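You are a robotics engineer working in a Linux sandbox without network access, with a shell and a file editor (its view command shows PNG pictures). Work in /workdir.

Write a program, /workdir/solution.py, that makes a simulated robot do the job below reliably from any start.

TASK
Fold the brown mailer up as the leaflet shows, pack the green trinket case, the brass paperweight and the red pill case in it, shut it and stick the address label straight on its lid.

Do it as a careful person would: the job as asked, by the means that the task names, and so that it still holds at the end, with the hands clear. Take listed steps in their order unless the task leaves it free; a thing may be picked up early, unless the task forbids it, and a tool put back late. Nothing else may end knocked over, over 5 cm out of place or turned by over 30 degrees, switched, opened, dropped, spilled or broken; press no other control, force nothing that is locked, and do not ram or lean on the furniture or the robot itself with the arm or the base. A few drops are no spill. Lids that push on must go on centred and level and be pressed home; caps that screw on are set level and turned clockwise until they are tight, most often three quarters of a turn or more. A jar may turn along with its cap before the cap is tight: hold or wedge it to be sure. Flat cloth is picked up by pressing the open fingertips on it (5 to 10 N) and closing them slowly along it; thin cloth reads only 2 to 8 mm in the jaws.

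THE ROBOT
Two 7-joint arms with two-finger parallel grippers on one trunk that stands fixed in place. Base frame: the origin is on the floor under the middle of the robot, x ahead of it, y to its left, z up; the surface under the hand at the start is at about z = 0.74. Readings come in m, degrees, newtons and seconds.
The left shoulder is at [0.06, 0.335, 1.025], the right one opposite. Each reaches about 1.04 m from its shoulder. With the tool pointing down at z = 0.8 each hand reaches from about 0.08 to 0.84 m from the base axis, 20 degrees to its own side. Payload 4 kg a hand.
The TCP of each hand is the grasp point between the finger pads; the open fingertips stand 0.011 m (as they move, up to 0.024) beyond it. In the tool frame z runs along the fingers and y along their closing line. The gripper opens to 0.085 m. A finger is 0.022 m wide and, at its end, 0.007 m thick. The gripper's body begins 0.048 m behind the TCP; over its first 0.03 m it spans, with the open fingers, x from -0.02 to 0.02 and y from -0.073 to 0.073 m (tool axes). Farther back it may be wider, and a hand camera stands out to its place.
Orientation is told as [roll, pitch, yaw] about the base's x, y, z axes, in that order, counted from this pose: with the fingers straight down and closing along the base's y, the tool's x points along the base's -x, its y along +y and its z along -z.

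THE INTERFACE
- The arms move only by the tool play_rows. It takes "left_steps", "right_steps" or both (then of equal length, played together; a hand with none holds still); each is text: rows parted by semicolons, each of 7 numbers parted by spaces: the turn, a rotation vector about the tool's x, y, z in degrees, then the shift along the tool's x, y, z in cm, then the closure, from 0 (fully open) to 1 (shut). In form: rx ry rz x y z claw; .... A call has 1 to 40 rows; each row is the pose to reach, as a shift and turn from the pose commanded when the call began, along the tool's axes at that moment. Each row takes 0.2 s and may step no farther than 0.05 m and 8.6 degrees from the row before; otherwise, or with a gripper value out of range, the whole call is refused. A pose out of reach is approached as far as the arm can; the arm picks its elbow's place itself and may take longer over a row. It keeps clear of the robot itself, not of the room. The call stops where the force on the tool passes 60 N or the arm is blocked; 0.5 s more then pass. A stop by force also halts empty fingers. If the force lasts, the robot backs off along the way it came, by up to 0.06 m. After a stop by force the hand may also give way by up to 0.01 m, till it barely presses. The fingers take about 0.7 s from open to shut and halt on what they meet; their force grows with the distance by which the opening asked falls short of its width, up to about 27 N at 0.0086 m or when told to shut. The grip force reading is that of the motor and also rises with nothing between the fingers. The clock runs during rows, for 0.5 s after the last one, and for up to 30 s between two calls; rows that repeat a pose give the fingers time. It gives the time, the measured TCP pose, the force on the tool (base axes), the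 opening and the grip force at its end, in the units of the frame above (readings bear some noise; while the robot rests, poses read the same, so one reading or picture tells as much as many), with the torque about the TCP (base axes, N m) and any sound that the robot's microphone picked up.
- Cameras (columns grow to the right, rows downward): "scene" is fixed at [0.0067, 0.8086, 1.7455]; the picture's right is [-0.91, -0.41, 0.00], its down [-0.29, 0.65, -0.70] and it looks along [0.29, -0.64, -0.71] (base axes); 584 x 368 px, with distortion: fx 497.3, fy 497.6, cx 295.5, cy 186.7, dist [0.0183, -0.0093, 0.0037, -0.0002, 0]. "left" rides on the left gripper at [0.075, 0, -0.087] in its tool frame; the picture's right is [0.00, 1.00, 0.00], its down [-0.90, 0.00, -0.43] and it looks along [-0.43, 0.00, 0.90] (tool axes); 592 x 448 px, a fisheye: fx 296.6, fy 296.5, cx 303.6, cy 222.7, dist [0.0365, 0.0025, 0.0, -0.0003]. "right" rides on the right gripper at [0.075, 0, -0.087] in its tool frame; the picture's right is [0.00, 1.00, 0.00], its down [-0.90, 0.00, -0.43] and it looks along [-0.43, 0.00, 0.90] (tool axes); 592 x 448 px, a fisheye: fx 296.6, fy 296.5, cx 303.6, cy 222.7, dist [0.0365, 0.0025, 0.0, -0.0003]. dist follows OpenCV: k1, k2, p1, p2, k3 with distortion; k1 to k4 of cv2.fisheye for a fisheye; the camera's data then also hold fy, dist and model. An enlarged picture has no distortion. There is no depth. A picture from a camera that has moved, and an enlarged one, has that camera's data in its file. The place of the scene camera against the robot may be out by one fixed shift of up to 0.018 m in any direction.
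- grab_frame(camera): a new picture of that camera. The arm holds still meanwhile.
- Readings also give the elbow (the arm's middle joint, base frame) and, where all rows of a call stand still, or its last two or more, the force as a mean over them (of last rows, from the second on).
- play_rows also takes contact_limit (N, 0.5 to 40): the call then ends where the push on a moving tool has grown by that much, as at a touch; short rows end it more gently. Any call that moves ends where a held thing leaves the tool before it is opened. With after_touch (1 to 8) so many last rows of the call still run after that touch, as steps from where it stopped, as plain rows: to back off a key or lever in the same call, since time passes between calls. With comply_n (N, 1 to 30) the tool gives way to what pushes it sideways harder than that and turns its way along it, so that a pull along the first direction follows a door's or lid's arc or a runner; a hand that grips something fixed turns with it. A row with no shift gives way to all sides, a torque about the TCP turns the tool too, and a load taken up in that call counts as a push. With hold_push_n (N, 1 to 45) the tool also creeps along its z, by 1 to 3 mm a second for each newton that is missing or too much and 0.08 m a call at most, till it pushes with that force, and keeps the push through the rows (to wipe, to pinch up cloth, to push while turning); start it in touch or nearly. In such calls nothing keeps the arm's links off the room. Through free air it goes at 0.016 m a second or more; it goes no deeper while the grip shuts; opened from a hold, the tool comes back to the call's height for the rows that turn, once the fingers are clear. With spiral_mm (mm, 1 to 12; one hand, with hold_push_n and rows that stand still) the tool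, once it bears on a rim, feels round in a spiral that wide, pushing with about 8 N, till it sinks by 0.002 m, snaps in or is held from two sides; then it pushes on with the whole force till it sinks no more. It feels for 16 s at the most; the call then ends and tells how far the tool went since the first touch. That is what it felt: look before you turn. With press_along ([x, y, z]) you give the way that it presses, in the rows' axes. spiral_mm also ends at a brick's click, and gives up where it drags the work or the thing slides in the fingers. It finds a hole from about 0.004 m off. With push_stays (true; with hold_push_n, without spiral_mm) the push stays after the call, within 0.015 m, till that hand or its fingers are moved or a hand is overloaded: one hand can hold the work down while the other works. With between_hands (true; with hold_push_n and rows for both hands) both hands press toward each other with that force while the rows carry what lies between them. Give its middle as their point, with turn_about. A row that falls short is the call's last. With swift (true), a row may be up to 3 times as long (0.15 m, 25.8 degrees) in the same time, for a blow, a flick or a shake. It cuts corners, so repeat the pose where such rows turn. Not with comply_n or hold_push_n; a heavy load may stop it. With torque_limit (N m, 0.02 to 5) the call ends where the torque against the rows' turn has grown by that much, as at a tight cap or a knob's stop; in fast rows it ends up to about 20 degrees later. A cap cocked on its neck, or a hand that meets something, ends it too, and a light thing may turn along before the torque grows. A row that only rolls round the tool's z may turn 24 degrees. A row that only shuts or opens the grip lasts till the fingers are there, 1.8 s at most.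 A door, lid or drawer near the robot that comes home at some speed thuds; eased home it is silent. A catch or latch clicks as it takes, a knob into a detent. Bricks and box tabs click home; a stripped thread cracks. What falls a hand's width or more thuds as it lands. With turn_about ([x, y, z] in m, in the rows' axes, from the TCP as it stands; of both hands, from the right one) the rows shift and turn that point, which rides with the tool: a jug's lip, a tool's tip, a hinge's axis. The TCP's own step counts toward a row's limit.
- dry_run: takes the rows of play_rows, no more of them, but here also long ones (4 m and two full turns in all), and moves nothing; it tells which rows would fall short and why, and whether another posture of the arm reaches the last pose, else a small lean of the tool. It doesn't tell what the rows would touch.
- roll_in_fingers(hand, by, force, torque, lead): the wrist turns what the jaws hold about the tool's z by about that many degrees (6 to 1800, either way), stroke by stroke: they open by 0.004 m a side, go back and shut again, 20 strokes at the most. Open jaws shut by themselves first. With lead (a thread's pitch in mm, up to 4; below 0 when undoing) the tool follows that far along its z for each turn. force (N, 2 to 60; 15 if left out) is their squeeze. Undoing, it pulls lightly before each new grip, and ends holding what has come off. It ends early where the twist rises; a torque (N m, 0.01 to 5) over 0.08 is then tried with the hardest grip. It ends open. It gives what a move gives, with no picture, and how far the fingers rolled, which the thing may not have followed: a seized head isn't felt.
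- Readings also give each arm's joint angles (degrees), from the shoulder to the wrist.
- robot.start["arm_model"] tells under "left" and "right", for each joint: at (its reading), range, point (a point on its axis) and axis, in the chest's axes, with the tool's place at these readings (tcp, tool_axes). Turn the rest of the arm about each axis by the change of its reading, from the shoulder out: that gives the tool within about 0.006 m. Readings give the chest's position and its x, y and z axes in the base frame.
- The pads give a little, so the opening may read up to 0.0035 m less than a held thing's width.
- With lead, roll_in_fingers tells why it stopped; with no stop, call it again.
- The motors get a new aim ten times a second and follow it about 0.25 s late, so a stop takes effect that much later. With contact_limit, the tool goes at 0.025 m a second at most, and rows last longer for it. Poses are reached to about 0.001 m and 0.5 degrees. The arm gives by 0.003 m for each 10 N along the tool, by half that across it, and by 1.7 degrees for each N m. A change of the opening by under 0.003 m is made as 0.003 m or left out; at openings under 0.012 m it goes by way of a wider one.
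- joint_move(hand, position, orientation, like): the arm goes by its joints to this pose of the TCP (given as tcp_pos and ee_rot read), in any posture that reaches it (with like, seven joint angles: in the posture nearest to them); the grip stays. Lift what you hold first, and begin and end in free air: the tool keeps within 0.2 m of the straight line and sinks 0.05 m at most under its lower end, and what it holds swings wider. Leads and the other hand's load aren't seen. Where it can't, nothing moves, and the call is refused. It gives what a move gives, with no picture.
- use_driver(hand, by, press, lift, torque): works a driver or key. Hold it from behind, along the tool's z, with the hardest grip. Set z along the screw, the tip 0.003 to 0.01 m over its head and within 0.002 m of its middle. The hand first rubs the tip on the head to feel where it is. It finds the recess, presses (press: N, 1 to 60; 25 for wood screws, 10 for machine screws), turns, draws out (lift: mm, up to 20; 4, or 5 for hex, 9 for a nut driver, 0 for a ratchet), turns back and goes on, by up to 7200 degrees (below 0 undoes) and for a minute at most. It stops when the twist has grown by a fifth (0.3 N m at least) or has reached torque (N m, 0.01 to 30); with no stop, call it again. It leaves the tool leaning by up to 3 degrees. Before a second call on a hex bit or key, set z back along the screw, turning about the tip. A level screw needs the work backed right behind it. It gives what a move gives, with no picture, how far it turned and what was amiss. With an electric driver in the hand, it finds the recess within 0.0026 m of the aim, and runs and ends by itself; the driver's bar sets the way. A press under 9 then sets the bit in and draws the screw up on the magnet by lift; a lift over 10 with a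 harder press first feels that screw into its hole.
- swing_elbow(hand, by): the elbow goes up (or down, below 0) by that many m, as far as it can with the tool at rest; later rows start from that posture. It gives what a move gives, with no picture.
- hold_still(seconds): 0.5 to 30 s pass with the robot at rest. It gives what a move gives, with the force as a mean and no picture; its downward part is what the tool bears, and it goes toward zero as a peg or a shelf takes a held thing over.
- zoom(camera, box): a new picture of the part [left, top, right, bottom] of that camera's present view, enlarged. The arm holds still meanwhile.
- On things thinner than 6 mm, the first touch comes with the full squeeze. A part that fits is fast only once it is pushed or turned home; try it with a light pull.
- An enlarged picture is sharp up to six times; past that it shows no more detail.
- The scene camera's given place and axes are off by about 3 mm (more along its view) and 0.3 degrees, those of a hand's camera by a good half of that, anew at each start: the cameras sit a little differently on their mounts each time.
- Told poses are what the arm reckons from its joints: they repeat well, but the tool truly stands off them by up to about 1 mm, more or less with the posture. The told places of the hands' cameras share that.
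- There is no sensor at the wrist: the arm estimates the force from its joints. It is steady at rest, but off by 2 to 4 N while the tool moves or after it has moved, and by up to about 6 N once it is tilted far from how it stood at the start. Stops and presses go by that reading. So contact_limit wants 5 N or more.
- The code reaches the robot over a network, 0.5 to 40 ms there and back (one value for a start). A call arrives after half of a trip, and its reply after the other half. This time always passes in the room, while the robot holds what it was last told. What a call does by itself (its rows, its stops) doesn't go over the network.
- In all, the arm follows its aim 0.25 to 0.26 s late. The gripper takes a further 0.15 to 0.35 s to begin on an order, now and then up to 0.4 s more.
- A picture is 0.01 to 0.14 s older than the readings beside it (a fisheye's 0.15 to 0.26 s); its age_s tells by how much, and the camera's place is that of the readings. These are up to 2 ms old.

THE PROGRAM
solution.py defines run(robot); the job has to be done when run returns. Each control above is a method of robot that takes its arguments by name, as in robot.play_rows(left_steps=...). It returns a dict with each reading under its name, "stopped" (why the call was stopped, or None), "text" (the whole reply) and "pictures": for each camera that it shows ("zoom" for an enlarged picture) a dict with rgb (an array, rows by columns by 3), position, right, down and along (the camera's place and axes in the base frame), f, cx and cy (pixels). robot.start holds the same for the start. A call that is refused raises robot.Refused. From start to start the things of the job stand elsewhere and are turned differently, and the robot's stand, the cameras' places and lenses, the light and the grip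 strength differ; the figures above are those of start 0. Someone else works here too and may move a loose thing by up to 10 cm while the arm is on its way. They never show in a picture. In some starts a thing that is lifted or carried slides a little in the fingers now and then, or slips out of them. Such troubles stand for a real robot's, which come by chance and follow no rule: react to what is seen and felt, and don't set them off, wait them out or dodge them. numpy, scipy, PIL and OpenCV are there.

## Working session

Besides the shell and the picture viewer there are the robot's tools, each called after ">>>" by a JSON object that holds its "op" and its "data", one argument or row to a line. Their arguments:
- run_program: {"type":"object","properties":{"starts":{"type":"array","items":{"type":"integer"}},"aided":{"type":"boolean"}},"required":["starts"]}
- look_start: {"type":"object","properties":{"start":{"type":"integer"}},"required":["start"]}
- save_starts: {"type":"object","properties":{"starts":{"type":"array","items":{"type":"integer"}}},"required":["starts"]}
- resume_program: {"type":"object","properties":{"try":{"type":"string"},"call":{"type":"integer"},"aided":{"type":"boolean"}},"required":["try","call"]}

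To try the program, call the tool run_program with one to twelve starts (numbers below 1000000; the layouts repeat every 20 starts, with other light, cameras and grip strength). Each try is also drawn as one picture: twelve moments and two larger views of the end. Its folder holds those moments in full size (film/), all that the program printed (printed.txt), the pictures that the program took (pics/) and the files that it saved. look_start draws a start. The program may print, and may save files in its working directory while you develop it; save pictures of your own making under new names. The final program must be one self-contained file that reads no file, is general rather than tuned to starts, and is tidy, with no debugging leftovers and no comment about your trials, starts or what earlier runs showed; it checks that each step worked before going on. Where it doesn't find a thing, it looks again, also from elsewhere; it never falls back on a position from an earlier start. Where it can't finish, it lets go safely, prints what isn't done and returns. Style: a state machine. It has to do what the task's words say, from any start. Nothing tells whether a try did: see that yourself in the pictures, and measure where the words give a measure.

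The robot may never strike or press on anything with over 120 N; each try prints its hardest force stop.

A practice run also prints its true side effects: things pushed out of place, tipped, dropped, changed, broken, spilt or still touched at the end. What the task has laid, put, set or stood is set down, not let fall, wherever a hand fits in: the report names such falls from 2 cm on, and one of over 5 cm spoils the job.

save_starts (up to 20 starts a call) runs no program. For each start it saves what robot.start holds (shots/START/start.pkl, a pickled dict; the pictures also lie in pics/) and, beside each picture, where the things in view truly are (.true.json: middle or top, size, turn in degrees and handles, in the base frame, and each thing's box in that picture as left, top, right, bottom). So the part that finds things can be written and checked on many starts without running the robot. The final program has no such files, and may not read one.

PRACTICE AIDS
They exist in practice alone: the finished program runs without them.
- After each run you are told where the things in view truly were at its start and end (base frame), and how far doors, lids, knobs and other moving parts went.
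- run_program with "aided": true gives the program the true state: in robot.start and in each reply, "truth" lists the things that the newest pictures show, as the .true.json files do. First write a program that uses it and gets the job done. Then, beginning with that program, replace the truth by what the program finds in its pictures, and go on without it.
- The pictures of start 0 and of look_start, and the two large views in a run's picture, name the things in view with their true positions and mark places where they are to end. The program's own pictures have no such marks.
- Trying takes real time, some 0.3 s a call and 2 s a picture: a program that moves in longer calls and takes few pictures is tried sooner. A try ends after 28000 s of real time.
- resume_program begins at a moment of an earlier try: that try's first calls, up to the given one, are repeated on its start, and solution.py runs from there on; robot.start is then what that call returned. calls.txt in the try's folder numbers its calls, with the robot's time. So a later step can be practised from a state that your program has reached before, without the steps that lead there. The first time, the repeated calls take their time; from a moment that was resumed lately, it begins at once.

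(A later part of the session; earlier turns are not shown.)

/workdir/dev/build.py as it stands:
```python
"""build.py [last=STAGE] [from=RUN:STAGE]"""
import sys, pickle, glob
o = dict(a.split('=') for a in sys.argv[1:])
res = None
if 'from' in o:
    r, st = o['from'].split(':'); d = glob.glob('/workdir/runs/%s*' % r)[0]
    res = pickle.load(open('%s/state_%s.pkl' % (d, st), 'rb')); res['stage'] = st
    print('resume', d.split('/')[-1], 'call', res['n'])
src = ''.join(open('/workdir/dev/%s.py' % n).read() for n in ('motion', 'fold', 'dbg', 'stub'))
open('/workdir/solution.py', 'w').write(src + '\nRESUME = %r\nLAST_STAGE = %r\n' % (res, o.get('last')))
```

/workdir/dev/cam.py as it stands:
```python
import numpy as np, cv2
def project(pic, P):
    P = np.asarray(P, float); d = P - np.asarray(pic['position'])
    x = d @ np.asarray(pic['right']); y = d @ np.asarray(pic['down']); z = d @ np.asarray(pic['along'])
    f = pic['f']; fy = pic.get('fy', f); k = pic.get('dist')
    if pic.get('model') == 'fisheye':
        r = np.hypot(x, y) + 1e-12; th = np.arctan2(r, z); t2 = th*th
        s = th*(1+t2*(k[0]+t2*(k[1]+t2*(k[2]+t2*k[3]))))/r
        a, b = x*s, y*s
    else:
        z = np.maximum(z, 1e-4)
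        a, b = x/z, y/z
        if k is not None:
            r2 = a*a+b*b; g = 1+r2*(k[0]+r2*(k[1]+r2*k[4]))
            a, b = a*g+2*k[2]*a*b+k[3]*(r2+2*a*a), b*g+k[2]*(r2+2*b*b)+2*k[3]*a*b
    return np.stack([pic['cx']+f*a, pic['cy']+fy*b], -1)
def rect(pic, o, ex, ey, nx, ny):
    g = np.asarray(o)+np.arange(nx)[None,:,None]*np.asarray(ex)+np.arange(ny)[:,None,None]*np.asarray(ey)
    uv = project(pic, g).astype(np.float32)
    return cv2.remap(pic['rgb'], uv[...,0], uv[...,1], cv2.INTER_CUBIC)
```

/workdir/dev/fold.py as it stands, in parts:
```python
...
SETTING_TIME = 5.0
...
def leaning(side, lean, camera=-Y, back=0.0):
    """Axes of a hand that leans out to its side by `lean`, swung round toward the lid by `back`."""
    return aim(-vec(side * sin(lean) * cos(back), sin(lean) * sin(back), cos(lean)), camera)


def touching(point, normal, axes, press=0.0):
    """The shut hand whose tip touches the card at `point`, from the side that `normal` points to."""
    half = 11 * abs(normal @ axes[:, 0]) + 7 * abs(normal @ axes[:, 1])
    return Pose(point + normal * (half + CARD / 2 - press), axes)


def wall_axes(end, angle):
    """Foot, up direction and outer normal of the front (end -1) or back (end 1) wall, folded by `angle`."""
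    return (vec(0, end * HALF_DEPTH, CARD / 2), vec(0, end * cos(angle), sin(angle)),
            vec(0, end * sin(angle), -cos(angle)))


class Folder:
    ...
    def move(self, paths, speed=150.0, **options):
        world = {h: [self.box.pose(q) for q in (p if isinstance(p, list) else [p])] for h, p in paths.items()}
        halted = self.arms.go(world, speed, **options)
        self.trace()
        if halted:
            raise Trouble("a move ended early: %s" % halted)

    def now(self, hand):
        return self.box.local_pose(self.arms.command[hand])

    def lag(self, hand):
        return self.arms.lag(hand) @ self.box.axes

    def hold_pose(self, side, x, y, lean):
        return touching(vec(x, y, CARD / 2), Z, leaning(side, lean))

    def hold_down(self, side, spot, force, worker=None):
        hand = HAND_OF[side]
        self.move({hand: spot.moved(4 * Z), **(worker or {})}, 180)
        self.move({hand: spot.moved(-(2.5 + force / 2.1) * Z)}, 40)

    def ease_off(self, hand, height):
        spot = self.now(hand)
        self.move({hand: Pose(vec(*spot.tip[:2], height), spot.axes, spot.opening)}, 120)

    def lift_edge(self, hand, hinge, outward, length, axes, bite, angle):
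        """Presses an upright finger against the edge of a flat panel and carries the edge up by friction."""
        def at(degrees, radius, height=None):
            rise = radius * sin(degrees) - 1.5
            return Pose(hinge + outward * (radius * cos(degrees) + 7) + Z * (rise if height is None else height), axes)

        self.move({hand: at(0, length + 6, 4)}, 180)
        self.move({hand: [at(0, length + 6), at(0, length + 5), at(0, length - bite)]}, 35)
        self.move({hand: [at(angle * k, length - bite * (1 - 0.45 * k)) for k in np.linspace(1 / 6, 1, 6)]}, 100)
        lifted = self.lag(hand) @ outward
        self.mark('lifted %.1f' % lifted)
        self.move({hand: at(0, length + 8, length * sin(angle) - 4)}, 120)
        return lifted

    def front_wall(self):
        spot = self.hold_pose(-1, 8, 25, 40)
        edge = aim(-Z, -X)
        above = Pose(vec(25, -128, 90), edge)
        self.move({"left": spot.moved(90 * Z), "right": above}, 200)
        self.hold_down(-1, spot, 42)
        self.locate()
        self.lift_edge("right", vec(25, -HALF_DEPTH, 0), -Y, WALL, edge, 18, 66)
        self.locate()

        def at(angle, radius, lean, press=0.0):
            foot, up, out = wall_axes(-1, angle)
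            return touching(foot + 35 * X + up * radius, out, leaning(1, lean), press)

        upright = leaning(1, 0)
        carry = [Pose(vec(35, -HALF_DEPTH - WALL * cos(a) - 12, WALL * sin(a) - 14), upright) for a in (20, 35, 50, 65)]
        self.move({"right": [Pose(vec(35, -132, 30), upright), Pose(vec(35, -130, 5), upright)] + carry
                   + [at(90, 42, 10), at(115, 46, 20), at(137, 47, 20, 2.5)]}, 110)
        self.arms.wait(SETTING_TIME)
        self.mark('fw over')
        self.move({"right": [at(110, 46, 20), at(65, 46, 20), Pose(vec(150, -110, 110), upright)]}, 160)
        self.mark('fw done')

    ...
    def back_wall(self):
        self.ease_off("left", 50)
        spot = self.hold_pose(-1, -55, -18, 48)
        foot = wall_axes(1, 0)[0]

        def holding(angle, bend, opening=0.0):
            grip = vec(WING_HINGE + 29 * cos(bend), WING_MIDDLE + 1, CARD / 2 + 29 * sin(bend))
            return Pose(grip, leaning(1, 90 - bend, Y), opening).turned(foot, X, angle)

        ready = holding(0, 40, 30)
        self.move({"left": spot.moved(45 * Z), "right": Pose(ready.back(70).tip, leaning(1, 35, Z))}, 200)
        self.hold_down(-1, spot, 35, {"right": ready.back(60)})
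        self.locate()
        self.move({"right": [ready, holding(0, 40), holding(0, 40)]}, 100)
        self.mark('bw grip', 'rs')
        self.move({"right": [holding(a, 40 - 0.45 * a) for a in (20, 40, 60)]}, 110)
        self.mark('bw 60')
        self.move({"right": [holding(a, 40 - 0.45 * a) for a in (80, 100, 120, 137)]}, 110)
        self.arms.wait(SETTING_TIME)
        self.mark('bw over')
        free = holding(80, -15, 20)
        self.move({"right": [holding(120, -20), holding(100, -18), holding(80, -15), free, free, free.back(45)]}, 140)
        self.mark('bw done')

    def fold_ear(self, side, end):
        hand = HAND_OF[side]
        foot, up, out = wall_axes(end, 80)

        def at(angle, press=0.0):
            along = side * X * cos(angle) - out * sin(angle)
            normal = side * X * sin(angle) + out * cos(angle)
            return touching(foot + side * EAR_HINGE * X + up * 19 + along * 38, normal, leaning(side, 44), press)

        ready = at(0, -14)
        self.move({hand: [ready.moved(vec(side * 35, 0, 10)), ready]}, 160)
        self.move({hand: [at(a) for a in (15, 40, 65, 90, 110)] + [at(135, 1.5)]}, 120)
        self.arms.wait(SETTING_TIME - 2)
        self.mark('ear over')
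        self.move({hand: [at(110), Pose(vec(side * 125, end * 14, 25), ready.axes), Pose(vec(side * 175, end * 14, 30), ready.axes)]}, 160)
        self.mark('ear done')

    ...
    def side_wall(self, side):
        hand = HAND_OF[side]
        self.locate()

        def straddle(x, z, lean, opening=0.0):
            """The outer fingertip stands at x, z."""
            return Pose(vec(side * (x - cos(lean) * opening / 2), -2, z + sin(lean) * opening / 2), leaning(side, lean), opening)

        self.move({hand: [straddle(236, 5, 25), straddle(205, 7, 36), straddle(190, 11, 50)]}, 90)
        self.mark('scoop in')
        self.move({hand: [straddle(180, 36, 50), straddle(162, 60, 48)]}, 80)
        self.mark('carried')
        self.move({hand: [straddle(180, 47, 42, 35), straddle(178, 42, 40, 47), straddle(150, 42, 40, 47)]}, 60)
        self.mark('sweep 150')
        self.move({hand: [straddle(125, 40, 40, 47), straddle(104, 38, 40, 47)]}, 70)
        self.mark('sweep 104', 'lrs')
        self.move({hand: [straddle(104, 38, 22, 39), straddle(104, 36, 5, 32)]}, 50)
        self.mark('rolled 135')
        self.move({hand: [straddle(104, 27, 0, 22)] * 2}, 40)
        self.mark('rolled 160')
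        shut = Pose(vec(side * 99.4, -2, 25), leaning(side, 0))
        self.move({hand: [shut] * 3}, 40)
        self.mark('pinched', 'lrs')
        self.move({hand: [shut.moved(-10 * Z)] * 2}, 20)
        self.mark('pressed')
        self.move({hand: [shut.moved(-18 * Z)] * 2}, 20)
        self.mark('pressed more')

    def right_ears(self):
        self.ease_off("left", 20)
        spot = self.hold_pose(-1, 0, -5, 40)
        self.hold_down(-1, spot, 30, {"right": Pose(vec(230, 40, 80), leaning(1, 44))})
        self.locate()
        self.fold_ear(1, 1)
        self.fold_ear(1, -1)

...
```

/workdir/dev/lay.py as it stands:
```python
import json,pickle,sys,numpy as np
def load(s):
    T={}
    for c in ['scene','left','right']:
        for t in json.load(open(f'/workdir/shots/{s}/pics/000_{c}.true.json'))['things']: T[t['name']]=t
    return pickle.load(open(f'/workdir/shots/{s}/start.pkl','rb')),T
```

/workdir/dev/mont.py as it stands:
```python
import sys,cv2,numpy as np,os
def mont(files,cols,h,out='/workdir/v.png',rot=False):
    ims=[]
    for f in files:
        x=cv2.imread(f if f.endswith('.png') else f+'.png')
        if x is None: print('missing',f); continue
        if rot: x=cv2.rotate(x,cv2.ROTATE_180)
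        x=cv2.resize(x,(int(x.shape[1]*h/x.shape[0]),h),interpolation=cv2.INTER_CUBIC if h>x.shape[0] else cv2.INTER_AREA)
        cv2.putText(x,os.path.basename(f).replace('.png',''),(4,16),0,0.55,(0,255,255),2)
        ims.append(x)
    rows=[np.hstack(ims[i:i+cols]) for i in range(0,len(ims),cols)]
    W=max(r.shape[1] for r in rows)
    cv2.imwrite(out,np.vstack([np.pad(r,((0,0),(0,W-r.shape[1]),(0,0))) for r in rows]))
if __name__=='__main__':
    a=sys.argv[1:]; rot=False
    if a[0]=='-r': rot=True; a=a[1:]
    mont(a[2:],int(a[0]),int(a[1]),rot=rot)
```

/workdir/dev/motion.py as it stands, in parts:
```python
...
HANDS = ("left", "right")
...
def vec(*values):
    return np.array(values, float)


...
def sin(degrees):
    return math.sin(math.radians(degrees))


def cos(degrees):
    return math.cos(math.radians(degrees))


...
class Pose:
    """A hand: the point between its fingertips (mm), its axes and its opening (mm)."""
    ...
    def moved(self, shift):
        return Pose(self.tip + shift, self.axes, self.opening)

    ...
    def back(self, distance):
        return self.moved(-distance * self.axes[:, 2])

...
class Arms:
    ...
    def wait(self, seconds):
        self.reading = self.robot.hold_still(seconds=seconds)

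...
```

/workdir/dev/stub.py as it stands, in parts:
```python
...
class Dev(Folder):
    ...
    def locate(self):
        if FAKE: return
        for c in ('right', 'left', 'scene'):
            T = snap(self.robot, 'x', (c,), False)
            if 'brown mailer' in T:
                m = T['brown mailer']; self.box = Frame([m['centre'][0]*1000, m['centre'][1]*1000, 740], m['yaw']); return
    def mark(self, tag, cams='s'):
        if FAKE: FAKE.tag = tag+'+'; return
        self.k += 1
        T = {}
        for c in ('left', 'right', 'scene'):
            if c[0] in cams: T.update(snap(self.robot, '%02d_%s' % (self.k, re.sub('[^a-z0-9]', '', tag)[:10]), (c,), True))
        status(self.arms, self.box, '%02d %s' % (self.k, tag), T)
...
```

View /workdir/v.png

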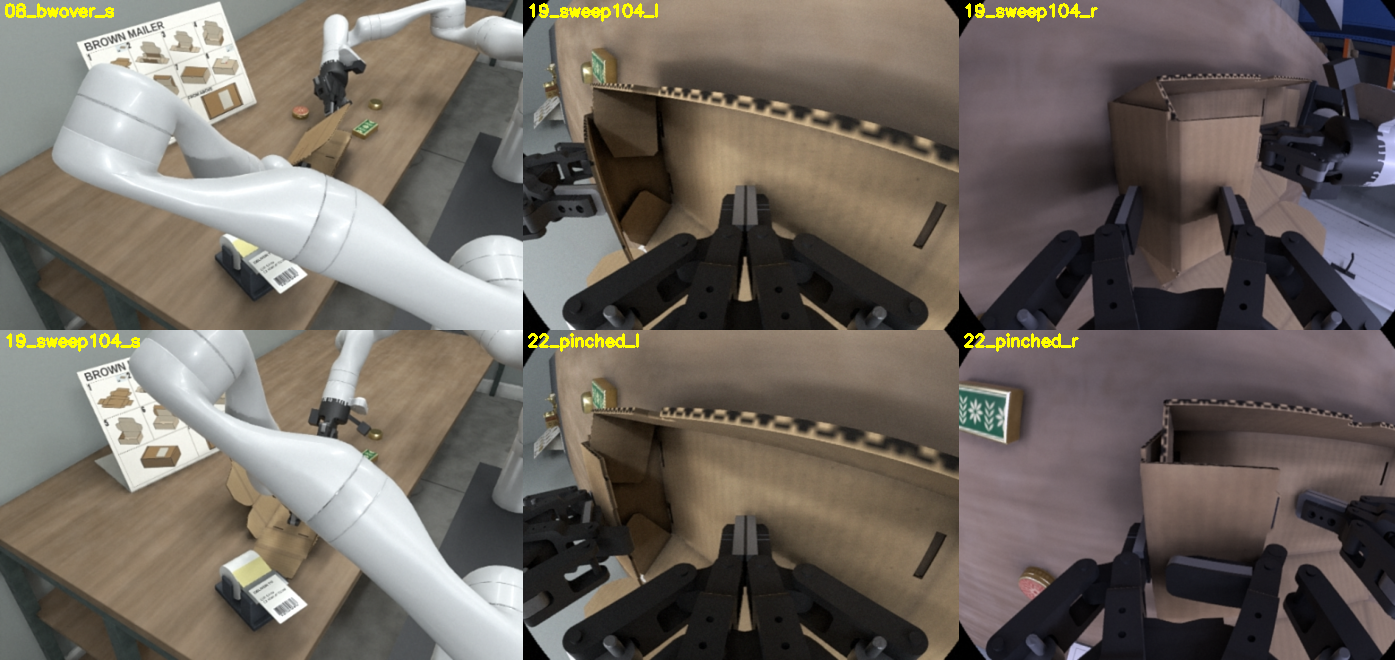

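```bash
cd /workdir && grep -h "FW=1[3-9]" -A1 runs/010*/log.txt | cut -c1-200 | head -12; python3 - <<'E'
import pickle,sys,cv2,numpy as np
sys.path.insert(0,'dev')
from cam import rect
from lay import load
p=pickle.load(open('runs/002_start3/topzoom.pkl','rb'))
print(type(p), list(p.keys())[:12] if isinstance(p,dict) else len(p))
st,T=load(3); m=T['brown mailer']; c=np.array(m['centre']); c[2]=0.743; a=np.radians(m['yaw'])
U=np.array([np.cos(a),np.sin(a),0]); V=np.array([-np.sin(a),np.cos(a),0])
pic=p if 'rgb' in p else p['pictures']['zoom']
s=0.0004
im=rect(pic,c-0.24*U+0.29*V,U*s,-V*s,1200,1050)
for u in range(-200,201,50): cv2.putText(im,str(u),(int((u+240)/0.4)-12,12),0,0.4,(0,255,255),1); cv2.line(im,(int((u+240)/0.4),14),(int((u+240)/0.4),24),(0,255,255))
for v in range(-100,251,50): cv2.putText(im,str(v),(14,int((290-v)/0.4)+4),0,0.4,(0,255,255),1); cv2.line(im,(0,int((290-v)/0.4)),(10,int((290-v)/0.4)),(0,255,255))
cv2.imwrite('v.png',im[:,:,::-1])
E
```

```text
#7 l20 t=8 R[33.1 -122.6 8.9] e[1.1 -6.7 -1.7] F[1.8 -9.9 -4.1] FW=15 |333,47,742 y-92 t0
#8 l62 t=10 R[31.2 -95.2 40. ] e[-0.8 -3.3 1.1] F[-0.7 -5.3 3.1] FW=61 |333,47,741 y-92 t0
--
#17 f145 t=33 R[31.9 -39.4 26.6] e[-0.1 -8.4 1.6] F[-1. -11.5 7.7] FW=139 lfe=-6 rfe=-6 |333,47,741 y-92 t0
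#18 rel t=34 R[32.3 -120.2 34.9] e[0.3 0.8 -0.1] F[-0.6 0.8 1.5] FW=70 lfe=-1 rfe=-1 |333,47,741 y-92 t0
#21 f165 t=36 R[31.7 -35. 21.8] e[-0.3 -12. 11.8] F[6.2 -18.4 33.8] FW=148 lfe=-28 rfe=-28 |333,47,741 y-92 t0
#22 f180 t=37 R[31.4 -30.7 13.6] e[-0.6 -7.7 13.6] F[8.3 -14.3 42.1] FW=162 lfe=-79 rfe=-79 |334,47,741 y-92 t0
#23 rel t=40 R[31.7 -110.5 35.3] e[-0.3 0.5 0.3] F[-1.5 -0.1 1. ] FW=83 lfe=-38 rfe=-38 |334,47,741 y-92 t0
<class 'dict'> ['position', 'right', 'down', 'along', 'f', 'cx', 'cy', 'age_s', 'rgb']
```

View /workdir/v.png

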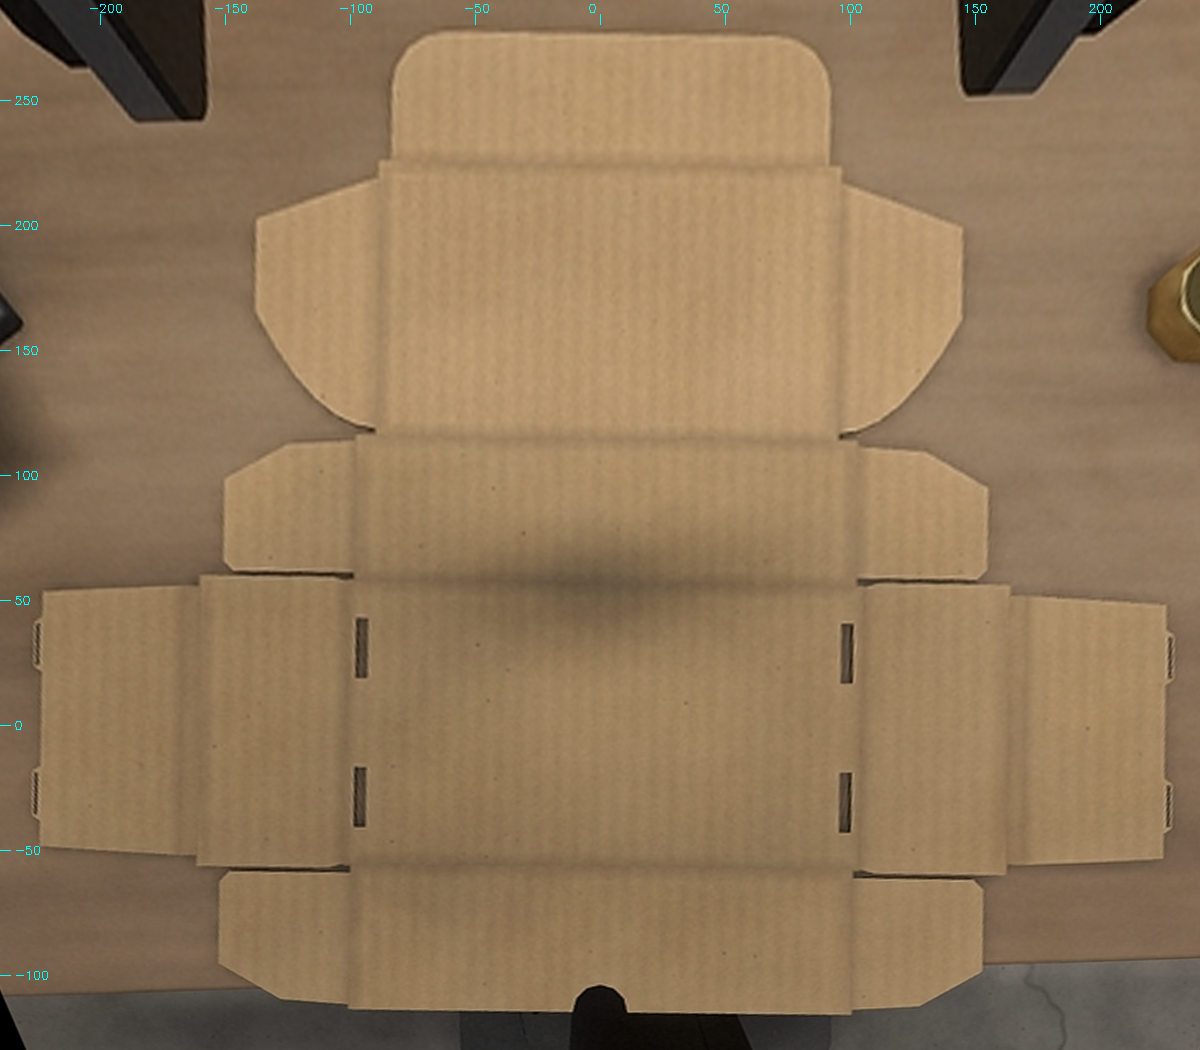

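```bash
cd /workdir && python3 - <<'E'
s=open('/workdir/dev/fold.py').read()
s=s.replace("spot = self.hold_pose(-1, -55, -18, 48)","spot = self.hold_pose(-1, -83, -18, 45)")
a=s.index("        self.move({\"right\": [holding(a, 40 - 0.45 * a) for a in (20, 40, 60)]}, 110)")
b=s.index("    def fold_ear(self")
s=s[:a]+'''        self.move({"right": [holding(a, 40 - 0.45 * a) for a in (20, 40, 60, 80, 104)]}, 110)
        self.mark('bw 104')
        self.move({"left": [spot.moved(10 * Z), spot.moved(vec(-110, 0, 30))]}, 160)
        self.mark('bw free')
        self.move({"right": [holding(a, 40 - 0.45 * a) for a in (120, 132, 143)]}, 90)
        self.arms.wait(SETTING_TIME + 2)
        self.mark('bw over', 'ls')
        free = holding(84, -15, 20)
        self.move({"right": [holding(120, -20), holding(100, -18), holding(84, -15), free, free, free.back(45)]}, 140)
        self.mark('bw done')

'''+s[b:]
s=s.replace('''        self.ease_off("left", 20)
        spot = self.hold_pose(-1, 0, -5, 40)
''','''        self.locate()
        spot = self.hold_pose(-1, 0, -8, 40)
''')
a=s.index("        self.move({hand: [straddle(180, 47, 42, 35)")
b=s.index("        shut = Pose(vec(side * 99.4")
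s=s[:a]+'''        self.move({hand: [straddle(178, 47, 44, 35), straddle(174, 42, 44, 42), straddle(144, 42, 45, 42)]}, 60)
        self.mark('sweep 144')
        self.move({hand: [straddle(122, 43, 45, 36), straddle(106, 41, 46, 31)]}, 50)
        self.mark('sweep 106', 'lrs')
        self.move({hand: [straddle(105, 41, 34, 25), straddle(104.5, 40, 20, 22)]}, 40)
        self.mark('rolled 225', 'lrs')
        self.move({hand: [straddle(104.5, 30, 3, 17)] * 2}, 40)
        self.mark('rolled 250')
'''+s[b:]
open('/workdir/dev/fold.py','w').write(s)
E
python3 dev/build.py from=015:lift_wing && python3 dev/fake.py 17 15 && POSE=435,0,-90 python3 dev/fake.py 1 3
```

```text
resume 015_start17 call 31
17 t=101 
15 t=98 
1 t=98 
3 t=98 
```

>>> {"op": "resume_program", "data": {
  "try": "015_start17",
  "call": 31,
  "aided": true
}}

```text
start 17: the program ran to its end; ended at 128 s after 71 calls; force stops 1, the hardest at 60 N; side effects: order box is still touched; order box right side is still touched; order box right inner is still touched; picture: runs/018_start17/film.png
truly, at the start (base frame, m): brown mailer middle [0.465, -0.03, 0.741], turned -80.0 degrees; green trinket case middle [0.428, -0.292, 0.748], turned 169.0 degrees; brown mailer inside top [0.469, -0.029, 0.743], turned -80.0 degrees; brass paperweight middle [0.452, -0.435, 0.748], turned 36.0 degrees; red pill case middle [0.613, -0.27, 0.749], turned -16.0 degrees; address label middle [0.355, 0.284, 0.815], turned -108.0 degrees; brown mailer left outer wall middle [0.442, 0.1, 0.741], turned to -0.0 degrees (shut 90.0, open 0.0); brown mailer left wall top middle [0.436, 0.132, 0.741], turned to 0.0 degrees (shut 90.0, open 0.0); brown mailer right inner wall middle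 [0.5, -0.224, 0.741], turned to 0.0 degrees (shut 90.0, open 0.0); brown mailer left back ear middle [0.526, 0.108, 0.741], turned to 0.0 degrees (shut 90.0, open 0.0); brown mailer left inner wall middle [0.43, 0.163, 0.741], turned to 0.0 degrees (shut 90.0, open 0.0); brown mailer left front ear middle [0.36, 0.078, 0.741], turned to -0.0 degrees (shut 90.0, open 0.0); label dispenser middle [0.426, 0.261, 0.782], turned -108.0 degrees; brown mailer right wall top middle [0.494, -0.192, 0.741], turned to 0.0 degrees (shut 90.0, open 0.0); brown mailer back wall middle [0.55, -0.015, 0.741], turned to -0.0 degrees (shut 90.0, open 0.0); brown mailer front wall middle [0.381, -0.045, 0.741], turned to 0.0 degrees (shut 90.0, open 0.0)
truly, at the end (base frame, m): brown mailer middle [0.463, -0.044, 0.741], turned -73.0 degrees; green trinket case middle [0.428, -0.292, 0.748], turned 169.0 degrees; brown mailer inside top [0.466, -0.043, 0.743], turned -73.0 degrees; brass paperweight middle [0.452, -0.435, 0.748], turned 36.0 degrees; red pill case middle [0.613, -0.27, 0.749], turned -16.0 degrees; address label middle [0.361, 0.322, 0.815], turned -121.0 degrees; brown mailer right inner wall middle [0.488, -0.125, 0.782], turned to 117.2 degrees (shut 90.0, open 0.0); brown mailer right outer wall middle [0.493, -0.143, 0.771], turned to 89.6 degrees (shut 90.0, open 0.0); brown mailer right wall top middle [0.493, -0.141, 0.803], turned to 29.8 degrees (shut 90.0, open 0.0); brown mailer right back ear middle [0.53, -0.128, 0.774], turned to 89.4 degrees (shut 90.0, open 0.0); brown mailer right front ear middle [0.455, -0.151, 0.774], turned to 89.4 degrees (shut 90.0, open 0.0); brown mailer front wall middle [0.402, -0.063, 0.769], turned to 75.7 degrees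 (shut 90.0, open 0.0); brown mailer back wall middle [0.523, -0.025, 0.77], turned to 75.9 degrees (shut 90.0, open 0.0); brown mailer right lid wing middle [0.578, -0.127, 0.852], turned to -3.6 degrees (shut 90.0, open 0.0); brown mailer left outer wall middle [0.423, 0.082, 0.742], turned to 0.2 degrees (shut 90.0, open 0.0); brown mailer left front ear middle [0.365, 0.056, 0.768], turned to -1.2 degrees (shut 90.0, open 0.0)
truly, parts that move: brown mailer left outer wall turns from 90 (shut) to 0 (open) degrees: -0 at the start, -0 to 1.1 on the way, 0.2 at the end; brown mailer left wall top turns from 90 (shut) to 0 (open) degrees: 0 at the start, -0.1 to 0 on the way, -0.1 at the end; brown mailer right inner wall turns from 90 (shut) to 0 (open) degrees: 0 at the start, 0 to 117.5 on the way, 117.2 at the end; brown mailer left back ear turns from 90 (shut) to 0 (open) degrees: 0 at the start, -5.6 to 0.3 on the way, -0.9 at the end; brown mailer left inner wall turns from 90 (shut) to 0 (open) degrees: 0 at the start, -0.1 to 0 on the way, -0.1 at the end; brown mailer left front ear turns from 90 (shut) to 0 (open) degrees: -0 at the start, -1.2 to -0 on the way, -1.2 at the end; brown mailer right wall top turns from 90 (shut) to 0 (open) degrees: 0 at the start, -0.1 to 36.1 on the way, 29.8 at the end; brown mailer back wall turns from 90 (shut) to 0 (open) degrees: -0 at the start, -0 to 98.9 on the way, 75.9 at the end
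```

```bash
cd /workdir && cat runs/018*/log.txt | cut -c1-230
```

```text
#39 06 bw grip t=64 L[-83,-18,6] e[0,0,17] F[-7,-3,43] R[114,182,21] e[0,-1,0] F[2,0,-2] w3.1 FW=78 rW=40 |471,-32,742 y-79 t0
#41 07 bw 104 t=68 R[121,29,127] e[1,0,2] F[2,3,1] w2.9 FW=78 BW=99 rW=-7 |470,-33,741 y-80 t0
#43 08 bw free t=70 L[-191,-22,38] e[2,-4,0] F[5,-4,0] rW=-5 |466,-34,742 y-78 t0
#47 09 bw over t=79 R[118,-38,89] e[-1,-1,2] F[0,3,4] w3.1 lbe=-6 rbe=-6 rW=-22 |467,-31,741 y-78 t0
#49 10 bw done t=83 R[163,89,125] e[0,0,0] F[3,1,-1] w20.0 rW=-4 |461,-40,741 y-73 t0
#57 11 ear over t=95 L[1,-8,5] e[1,0,14] F[-10,-3,31] R[81,26,26] e[0,0,0] F[0,0,-1] FW=78 BW=76 rbe=133 rW=-4 |462,-40,741 y-73 t0
#59 12 ear done t=96 R[175,14,30] e[0,0,0] F[0,0,-1] FW=78 BW=76 rbe=76 rW=-4 |462,-40,741 y-73 t0
#63 13 ear over t=103 R[81,-26,26] e[0,0,0] F[2,1,-2] FW=76 BW=76 rfe=134 rbe=76 |462,-41,741 y-73 t0
#65 14 ear done t=105 R[175,-14,30] e[0,0,0] F[0,0,0] FW=75 BW=76 rfe=76 rbe=76 |462,-41,741 y-73 t0
#71 15 lifted 2.0 t=110 R[187,0,54] e[2,0,1] F[4,0,1] FW=74 BW=76 rfe=76 rbe=76 rT=25 rI=53 rW=-4 |462,-41,741 y-73 t0
#73 16 chain lifted t=111 R[239,0,53] e[0,0,0] F[-1,1,0] FW=74 BW=76 rfe=76 rT=8 rI=23 |462,-41,741 y-73 t0
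#76 17 scoop in t=114 R[191,-2,11] e[1,0,0] F[2,0,-1] FW=74 BW=76 rfe=76 rbe=76 rO=4 rT=11 rI=27 |462,-41,741 y-73 t0
#78 18 carried t=115 R[162,-2,59] e[0,0,-1] F[0,0,1] FW=74 BW=76 rfe=76 rbe=76 rO=35 rT=16 rI=33 rW=-4 |462,-41,741 y-73 t0
#80 19 sweep 144 t=117 R[129,-2,58] e[0,0,1] F[3,-1,0] w42.4 FW=74 BW=74 rfe=79 rbe=79 rO=61 rT=27 rI=54 rW=-4 |462,-41,741 y-73 t0
#84 20 sweep 106 t=118 R[95,-1,54] e[-1,1,2] F[0,-1,5] w32.5 FW=73 BW=74 rfe=88 rbe=88 rO=87 rT=30 rI=63 rW=-4 |462,-41,741 y-73 t0
#88 21 rolled 225 t=120 R[94,-2,45] e[0,0,1] F[0,-1,4] w22.4 FW=73 BW=74 rfe=90 rbe=90 rO=89 rT=29 rI=107 rW=-4 |462,-41,741 y-73 t0
#90 22 rolled 250 t=122 R[94,-1,43] e[-2,1,13] F[1,-6,27] w22.4 FW=74 BW=74 rfe=89 rbe=89 rO=89 rT=30 rI=111 rW=-4 |462,-41,741 y-73 t0
#94 23 pinched t=123 R[94,-1,43] e[-5,1,18] F[-3,-7,37] w22.4 FW=74 BW=74 rfe=89 rbe=89 rO=89 rT=31 rI=112 rW=-4 |462,-41,741 y-73 t0
#96 24 pressed t=124 R[95,-1,42] e[-5,1,27] F[-2,-10,53] w22.1 FW=74 BW=75 rfe=89 rbe=89 rO=89 rT=33 rI=112 rW=-4 |462,-41,741 y-73 t0
#98 25 pressed more t=126 R[93,2,33] e[-7,4,26] F[-2,-7,52] w26.0 FW=75 BW=75 rfe=89 rbe=89 rO=89 rT=36 rI=111 rW=-4 |462,-41,741 y-73 t0
   #99 play_rows ['stopped in row 4 (left hand): the force on the tool passed its limit at 60 N (the readings are from after the stop); the commanded pose is now the measured one']
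TROUBLE a move ended early: stopped in row 4 (left hand): the force on the tool passed its limit at 60 N (the readings are from after the stop); the commanded pose is now the measured one
#102 26 trouble t=128 R[91,1,19] e[0,0,0] F[2,-1,2] w34.8 FW=76 BW=76 rfe=89 rbe=89 rO=90 rT=30 rI=117 rW=-4 |463,-44,741 y-73 t0
```

```bash
cd /workdir && python3 dev/mont.py 2 448 runs/018*/21_*_{l,r}.png runs/018*/23_*_{l,r}.png
```

```text
(no output)
```

View /workdir/v.png

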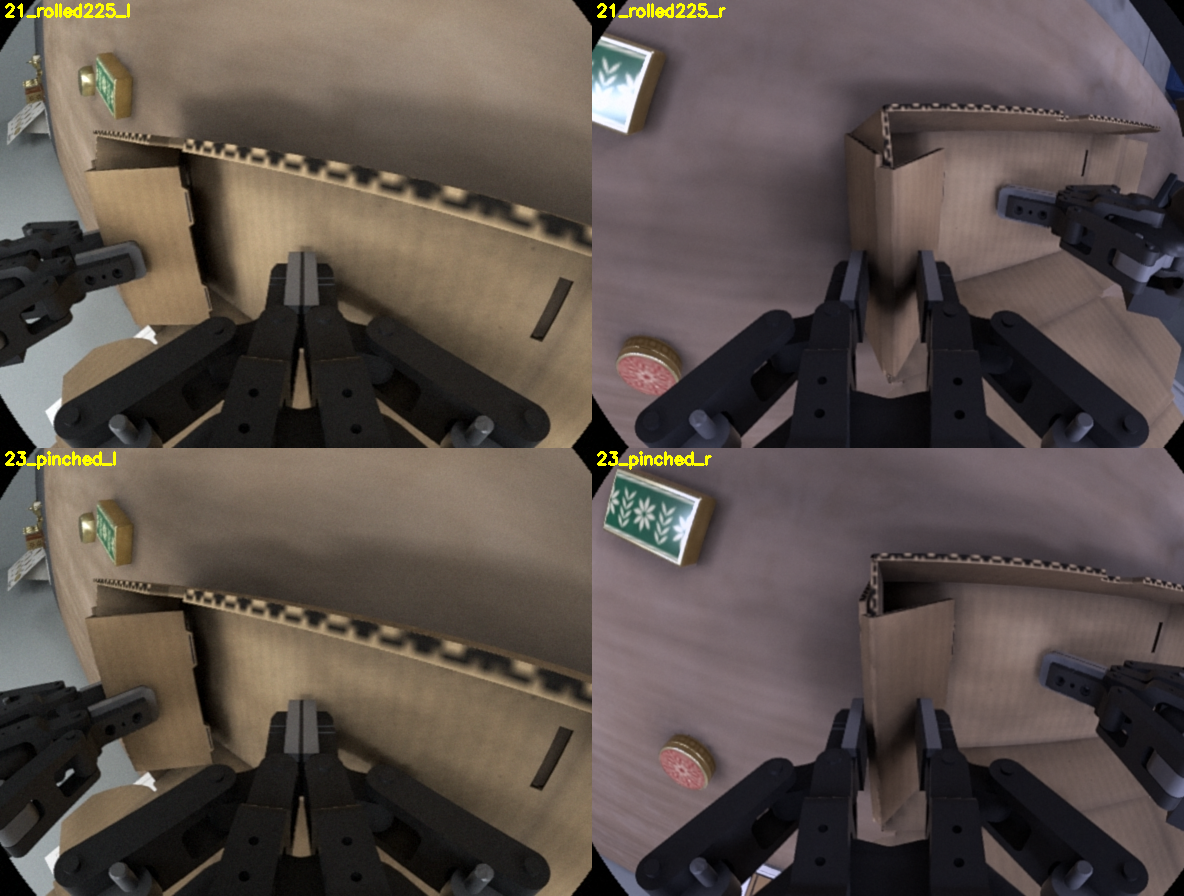

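```bash
cd /workdir && python3 - <<'E'
s=open('/workdir/dev/fold.py').read()
s=s.replace('''[at(90, 42, 10), at(115, 46, 20), at(137, 47, 20, 2.5)]}, 110)
        self.arms.wait(SETTING_TIME)
        self.mark('fw over')
        self.move({"right": [at(110, 46, 20), at(65, 46, 20), Pose(vec(150, -110, 110), upright)]}, 160)
''','''[at(90, 42, 10), at(115, 46, 20), at(137, 49, 20)]}, 110)
        self.press_crease("right", at(152, 51, 20))
        self.move({"right": [at(137, 49, 20), at(110, 46, 20), at(75, 46, 20), Pose(vec(150, -110, 110), upright)]}, 160)
''')
s=s.replace('''    def front_wall(self):''','''    def press_crease(self, hand, goal, other=None):
        """Presses a wall down until the fingertip truly stands at `goal`, and gives the crease time to set."""
        extra = 8.0
        for _ in range(3):
            self.move({hand: goal.moved(-extra * Z), **(other or {})}, 50)
            short = self.lag(hand)[2] - extra
            self.mark('press %.1f' % short, 'sr' if other is None else 'sl')
            if short < 0.8 or extra >= 21:
                break
            extra = min(21.0, extra + 1.6 * short)
        self.arms.wait(SETTING_TIME)
        self.mark('set')

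    def front_wall(self):''')
a=s.index("        self.move({\"left\": [spot.moved(10 * Z), spot.moved(vec(-110")
b=s.index("    def fold_ear(self")
s=s[:a]+'''        clear = spot.moved(5 * Z).back(115)
        self.move({"left": [spot.moved(5 * Z), clear]}, 180)

        def at(angle, press=0.0):
            foot, up, out = wall_axes(1, angle)
            return touching(foot - 10 * X + up * 46, out, leaning(-1, 15, Z), press)

        above = at(137).moved(vec(0, 10, 90))
        self.move({"right": [holding(a, 40 - 0.45 * a) for a in (120, 137)],
                   "left": [Pose(vec(-165, 20, 120), leaning(-1, 35, Z - Y)), Pose(vec(-150, 50, 140), leaning(-1, 25, Z))]}, 110)
        self.move({"left": [above, at(137, -6)]}, 160)
        self.mark('bw 137', 'ls')
        self.press_crease("left", at(152), {"right": holding(148, -26)})
        self.move({"left": [at(137, -3), above], "right": [holding(137, -22)]}, 120)
        self.move({"left": Pose(vec(-175, 40, 130), leaning(-1, 30, Z))}, 200)
        free = holding(90, -15, 20)
        self.move({"right": [holding(120, -20), holding(104, -18), holding(90, -15), free, free, free.back(45)],
                   "left": [Pose(vec(-175, 10, 110), leaning(-1, 35, Z - Y)), clear]}, 140)
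        self.mark('bw done', 'lrs')

'''+s[b:]
s=s.replace("foot, up, out = wall_axes(end, 80)","foot, up, out = wall_axes(end, 88)").replace("ready = at(0, -14)","ready = at(-25, -8)").replace("for a in (15, 40, 65, 90, 110)","for a in (-5, 15, 40, 65, 90, 110)")
open('/workdir/dev/fold.py','w').write(s)
E
python3 dev/build.py && python3 dev/fake.py 17 15 && POSE=435,0,-90 python3 dev/fake.py 1 3
```

```text
17 t=109 
15 t=107 
1 t=107 
3 t=107 
```

>>> {"op": "run_program", "data": {
  "starts": [17],
  "aided": true
}}

```text
start 17: the program ran to its end; ended at 25 s after 13 calls; force stops 1, the hardest at 60 N; side effects: order box is still touched; picture: runs/019_start17/film.png
truly, at the start (base frame, m): brown mailer middle [0.465, -0.03, 0.741], turned -80.0 degrees; green trinket case middle [0.428, -0.292, 0.748], turned 169.0 degrees; brown mailer inside top [0.469, -0.029, 0.743], turned -80.0 degrees; brass paperweight middle [0.452, -0.435, 0.748], turned 36.0 degrees; red pill case middle [0.613, -0.27, 0.749], turned -16.0 degrees; address label middle [0.355, 0.284, 0.815], turned -108.0 degrees; brown mailer left outer wall middle [0.442, 0.1, 0.741], turned to -0.0 degrees (shut 90.0, open 0.0); brown mailer left wall top middle [0.436, 0.132, 0.741], turned to 0.0 degrees (shut 90.0, open 0.0); brown mailer right inner wall middle [0.5, -0.224, 0.741], turned to 0.0 degrees (shut 90.0, open 0.0); brown mailer left back ear middle [0.526, 0.108, 0.741], turned to 0.0 degrees (shut 90.0, open 0.0); brown mailer left inner wall middle [0.43, 0.163, 0.741], turned to 0.0 degrees (shut 90.0, open 0.0); brown mailer left front ear middle [0.36, 0.078, 0.741], turned to -0.0 degrees (shut 90.0, open 0.0); label dispenser middle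 [0.426, 0.261, 0.782], turned -108.0 degrees; brown mailer right wall top middle [0.494, -0.192, 0.741], turned to 0.0 degrees (shut 90.0, open 0.0); brown mailer back wall middle [0.55, -0.015, 0.741], turned to -0.0 degrees (shut 90.0, open 0.0); brown mailer front wall middle [0.381, -0.045, 0.741], turned to 0.0 degrees (shut 90.0, open 0.0)
truly, at the end (base frame, m): brown mailer middle [0.472, -0.031, 0.741], turned -79.0 degrees; green trinket case middle [0.428, -0.292, 0.748], turned 169.0 degrees; brown mailer inside top [0.476, -0.03, 0.743], turned -79.0 degrees; brass paperweight middle [0.452, -0.435, 0.748], turned 36.0 degrees; red pill case middle [0.613, -0.27, 0.749], turned -16.0 degrees; address label middle [0.355, 0.284, 0.815], turned -108.0 degrees; brown mailer front wall middle [0.389, -0.047, 0.742], turned to 0.0 degrees (shut 90.0, open 0.0); brown mailer back wall middle [0.556, -0.014, 0.742], turned to 0.1 degrees (shut 90.0, open 0.0); brown mailer right front ear middle [0.414, -0.169, 0.742], turned to 0.2 degrees (shut 90.0, open 0.0); brown mailer left outer wall middle [0.447, 0.099, 0.742], turned to 0.5 degrees (shut 90.0, open 0.0); brown mailer left back ear middle [0.531, 0.108, 0.742], turned to 0.0 degrees (shut 90.0, open 0.0); brown mailer right outer wall middle [0.498, -0.161, 0.742], turned to 0.5 degrees (shut 90.0, open 0.0); brown mailer right back ear middle [0.579, -0.137, 0.742], turned to 0.5 degrees (shut 90.0, open 0.0); brown mailer lid middle [0.639, 0.002, 0.742], turned to -0.1 degrees (shut 90.0, open 0.0); brown mailer left front ear middle [0.366, 0.076, 0.742], turned to 0.6 degrees (shut 90.0, open 0.0); brown mailer left wall top middle [0.441, 0.131, 0.742], turned to -0.1 degrees (shut 90.0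, open 0.0)
truly, parts that move: brown mailer left outer wall turns from 90 (shut) to 0 (open) degrees: -0 at the start, -0 to 0.6 on the way, 0.5 at the end; brown mailer left wall top turns from 90 (shut) to 0 (open) degrees: 0 at the start, -0.1 to 0 on the way, -0.1 at the end; brown mailer right inner wall turns from 90 (shut) to 0 (open) degrees: 0 at the start, 0 to 0 on the way, 0 at the end; brown mailer left back ear turns from 90 (shut) to 0 (open) degrees: 0 at the start, 0 to 0 on the way, 0 at the end; brown mailer left inner wall turns from 90 (shut) to 0 (open) degrees: 0 at the start, 0 to 0 on the way, 0 at the end; brown mailer left front ear turns from 90 (shut) to 0 (open) degrees: -0 at the start, -0 to 0.6 on the way, 0.6 at the end; brown mailer right wall top turns from 90 (shut) to 0 (open) degrees: 0 at the start, 0 to 0 on the way, 0 at the end; brown mailer back wall turns from 90 (shut) to 0 (open) degrees: -0 at the start, -0 to 0.1 on the way, 0.1 at the end
```

```bash
cd /workdir && cat runs/019*/log.txt | cut -c1-200
```

```text
   #10 play_rows ['stopped in row 6 (left hand): the force on the tool passed its limit at 60 N (the readings are from after the stop); the commanded pose is now the measured one']
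TROUBLE a move ended early: stopped in row 6 (left hand): the force on the tool passed its limit at 60 N (the readings are from after the stop); the commanded pose is now the measured one
#13 01 trouble t=24 L[10,29,7] e[3,4,22] F[-2,-1,7] w7.3 R[25,-115,0] e[0,0,0] F[0,2,1]  |472,-31,741 y-79 t0
```

```bash
cd /workdir && python3 - <<'E'
s=open('/workdir/dev/fold.py').read()
s=s.replace("self.hold_down(-1, spot, 42)","self.hold_down(-1, spot, 30)").replace('self.hold_down(-1, spot, 35, {"right": ready.back(60)})','self.hold_down(-1, spot, 22, {"right": ready.back(60)})')
s=s.replace('self.hold_down(-1, spot, 30, {"right": Pose(vec(230','self.hold_down(-1, spot, 25, {"right": Pose(vec(230')
s=s.replace("def lift_edge(self, hand, hinge, outward, length, axes, bite, angle):","def lift_edge(self, hand, hinge, outward, length, axes, bite, angle, brace=0.0):")
s=s.replace('''        self.move({hand: [at(0, length + 6), at(0, length + 5), at(0, length - bite)]}, 35)
''','''        holder = HANDS[hand == "left"]
        held = self.now(holder)
        self.move({hand: [at(0, length + 6), at(0, length + 5), at(0, length - bite)],
                   holder: [held, held, held.moved(brace * outward)]}, 35)
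''')
s=s.replace('''length * sin(angle) - 4)}, 120)''','''length * sin(angle) - 4), holder: held}, 120)''')
s=s.replace("WALL, edge, 18, 66)","WALL, edge, 12, 60, 7)")
open('/workdir/dev/fold.py','w').write(s)
E
python3 dev/build.py && python3 dev/fake.py 17
```

```text
17 t=109 [hh=7]
```

>>> {"op": "run_program", "data": {
  "starts": [17],
  "aided": true
}}

```text
start 17: the program ran to its end; ended at 135 s after 113 calls; force stops 0; side effects: order box is still touched; picture: runs/020_start17/film.png
truly, at the start (base frame, m): brown mailer middle [0.465, -0.03, 0.741], turned -80.0 degrees; green trinket case middle [0.428, -0.292, 0.748], turned 169.0 degrees; brown mailer inside top [0.469, -0.029, 0.743], turned -80.0 degrees; brass paperweight middle [0.452, -0.435, 0.748], turned 36.0 degrees; red pill case middle [0.613, -0.27, 0.749], turned -16.0 degrees; address label middle [0.355, 0.284, 0.815], turned -108.0 degrees; brown mailer left outer wall middle [0.442, 0.1, 0.741], turned to -0.0 degrees (shut 90.0, open 0.0); brown mailer left wall top middle [0.436, 0.132, 0.741], turned to 0.0 degrees (shut 90.0, open 0.0); brown mailer right inner wall middle [0.5, -0.224, 0.741], turned to 0.0 degrees (shut 90.0, open 0.0); brown mailer left back ear middle [0.526, 0.108, 0.741], turned to 0.0 degrees (shut 90.0, open 0.0); brown mailer left inner wall middle [0.43, 0.163, 0.741], turned to 0.0 degrees (shut 90.0, open 0.0); brown mailer left front ear middle [0.36, 0.078, 0.741], turned to -0.0 degrees (shut 90.0, open 0.0); label dispenser middle [0.426, 0.261, 0.782], turned -108.0 degrees; brown mailer right wall top middle [0.494, -0.192, 0.741], turned to 0.0 degrees (shut 90.0, open 0.0); brown mailer back wall middle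 [0.55, -0.015, 0.741], turned to -0.0 degrees (shut 90.0, open 0.0); brown mailer front wall middle [0.381, -0.045, 0.741], turned to 0.0 degrees (shut 90.0, open 0.0)
truly, at the end (base frame, m): brown mailer middle [0.455, -0.043, 0.741], turned -70.0 degrees; green trinket case middle [0.428, -0.292, 0.748], turned 169.0 degrees; brown mailer inside top [0.459, -0.042, 0.743], turned -70.0 degrees; brass paperweight middle [0.452, -0.435, 0.748], turned 36.0 degrees; red pill case middle [0.613, -0.27, 0.749], turned -16.0 degrees; address label middle [0.355, 0.284, 0.815], turned -108.0 degrees; brown mailer front wall middle [0.398, -0.064, 0.77], turned to 80.9 degrees (shut 90.0, open 0.0); brown mailer right inner wall middle [0.496, -0.154, 0.808], turned to 68.4 degrees (shut 90.0, open 0.0); brown mailer back wall middle [0.513, -0.022, 0.77], turned to 80.2 degrees (shut 90.0, open 0.0); brown mailer right lid wing middle [0.566, -0.123, 0.854], turned to -2.7 degrees (shut 90.0, open 0.0); brown mailer right wall top middle [0.504, -0.176, 0.789], turned to 27.8 degrees (shut 90.0, open 0.0); brown mailer right front ear middle [0.457, -0.154, 0.773], turned to 79.1 degrees (shut 90.0, open 0.0); brown mailer right back ear middle [0.526, -0.129, 0.773], turned to 78.6 degrees (shut 90.0, open 0.0); brown mailer right outer wall middle [0.497, -0.158, 0.764], turned to 50.1 degrees (shut 90.0, open 0.0); brown mailer left outer wall middle [0.41, 0.081, 0.742], turned to 0.1 degrees (shut 90.0, open 0.0); brown mailer lid middle [0.526, -0.017, 0.853], turned to 0.9 degrees (shut 90.0, open 0.0)
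truly, parts that move: brown mailer left outer wall turns from 90 (shut) to 0 (open) degrees: -0 at the start, -0 to 1 on the way, 0.1 at the end; brown mailer left wall top turns from 90 (shut) to 0 (open) degrees: 0 at the start, 0 to 0 on the way, -0 at the end; brown mailer right inner wall turns from 90 (shut) to 0 (open) degrees: 0 at the start, 0 to 117.6 on the way, 68.4 at the end; brown mailer left back ear turns from 90 (shut) to 0 (open) degrees: 0 at the start, -20.3 to 0.7 on the way, -6.9 at the end; brown mailer left inner wall turns from 90 (shut) to 0 (open) degrees: 0 at the start, 0 to 0 on the way, -0 at the end; brown mailer left front ear turns from 90 (shut) to 0 (open) degrees: -0 at the start, -53.1 to 0.1 on the way, -26.4 at the end; brown mailer right wall top turns from 90 (shut) to 0 (open) degrees: 0 at the start, 0 to 54.2 on the way, 27.8 at the end; brown mailer back wall turns from 90 (shut) to 0 (open) degrees: -0 at the start, -0 to 145.2 on the way, 80.2 at the end
```

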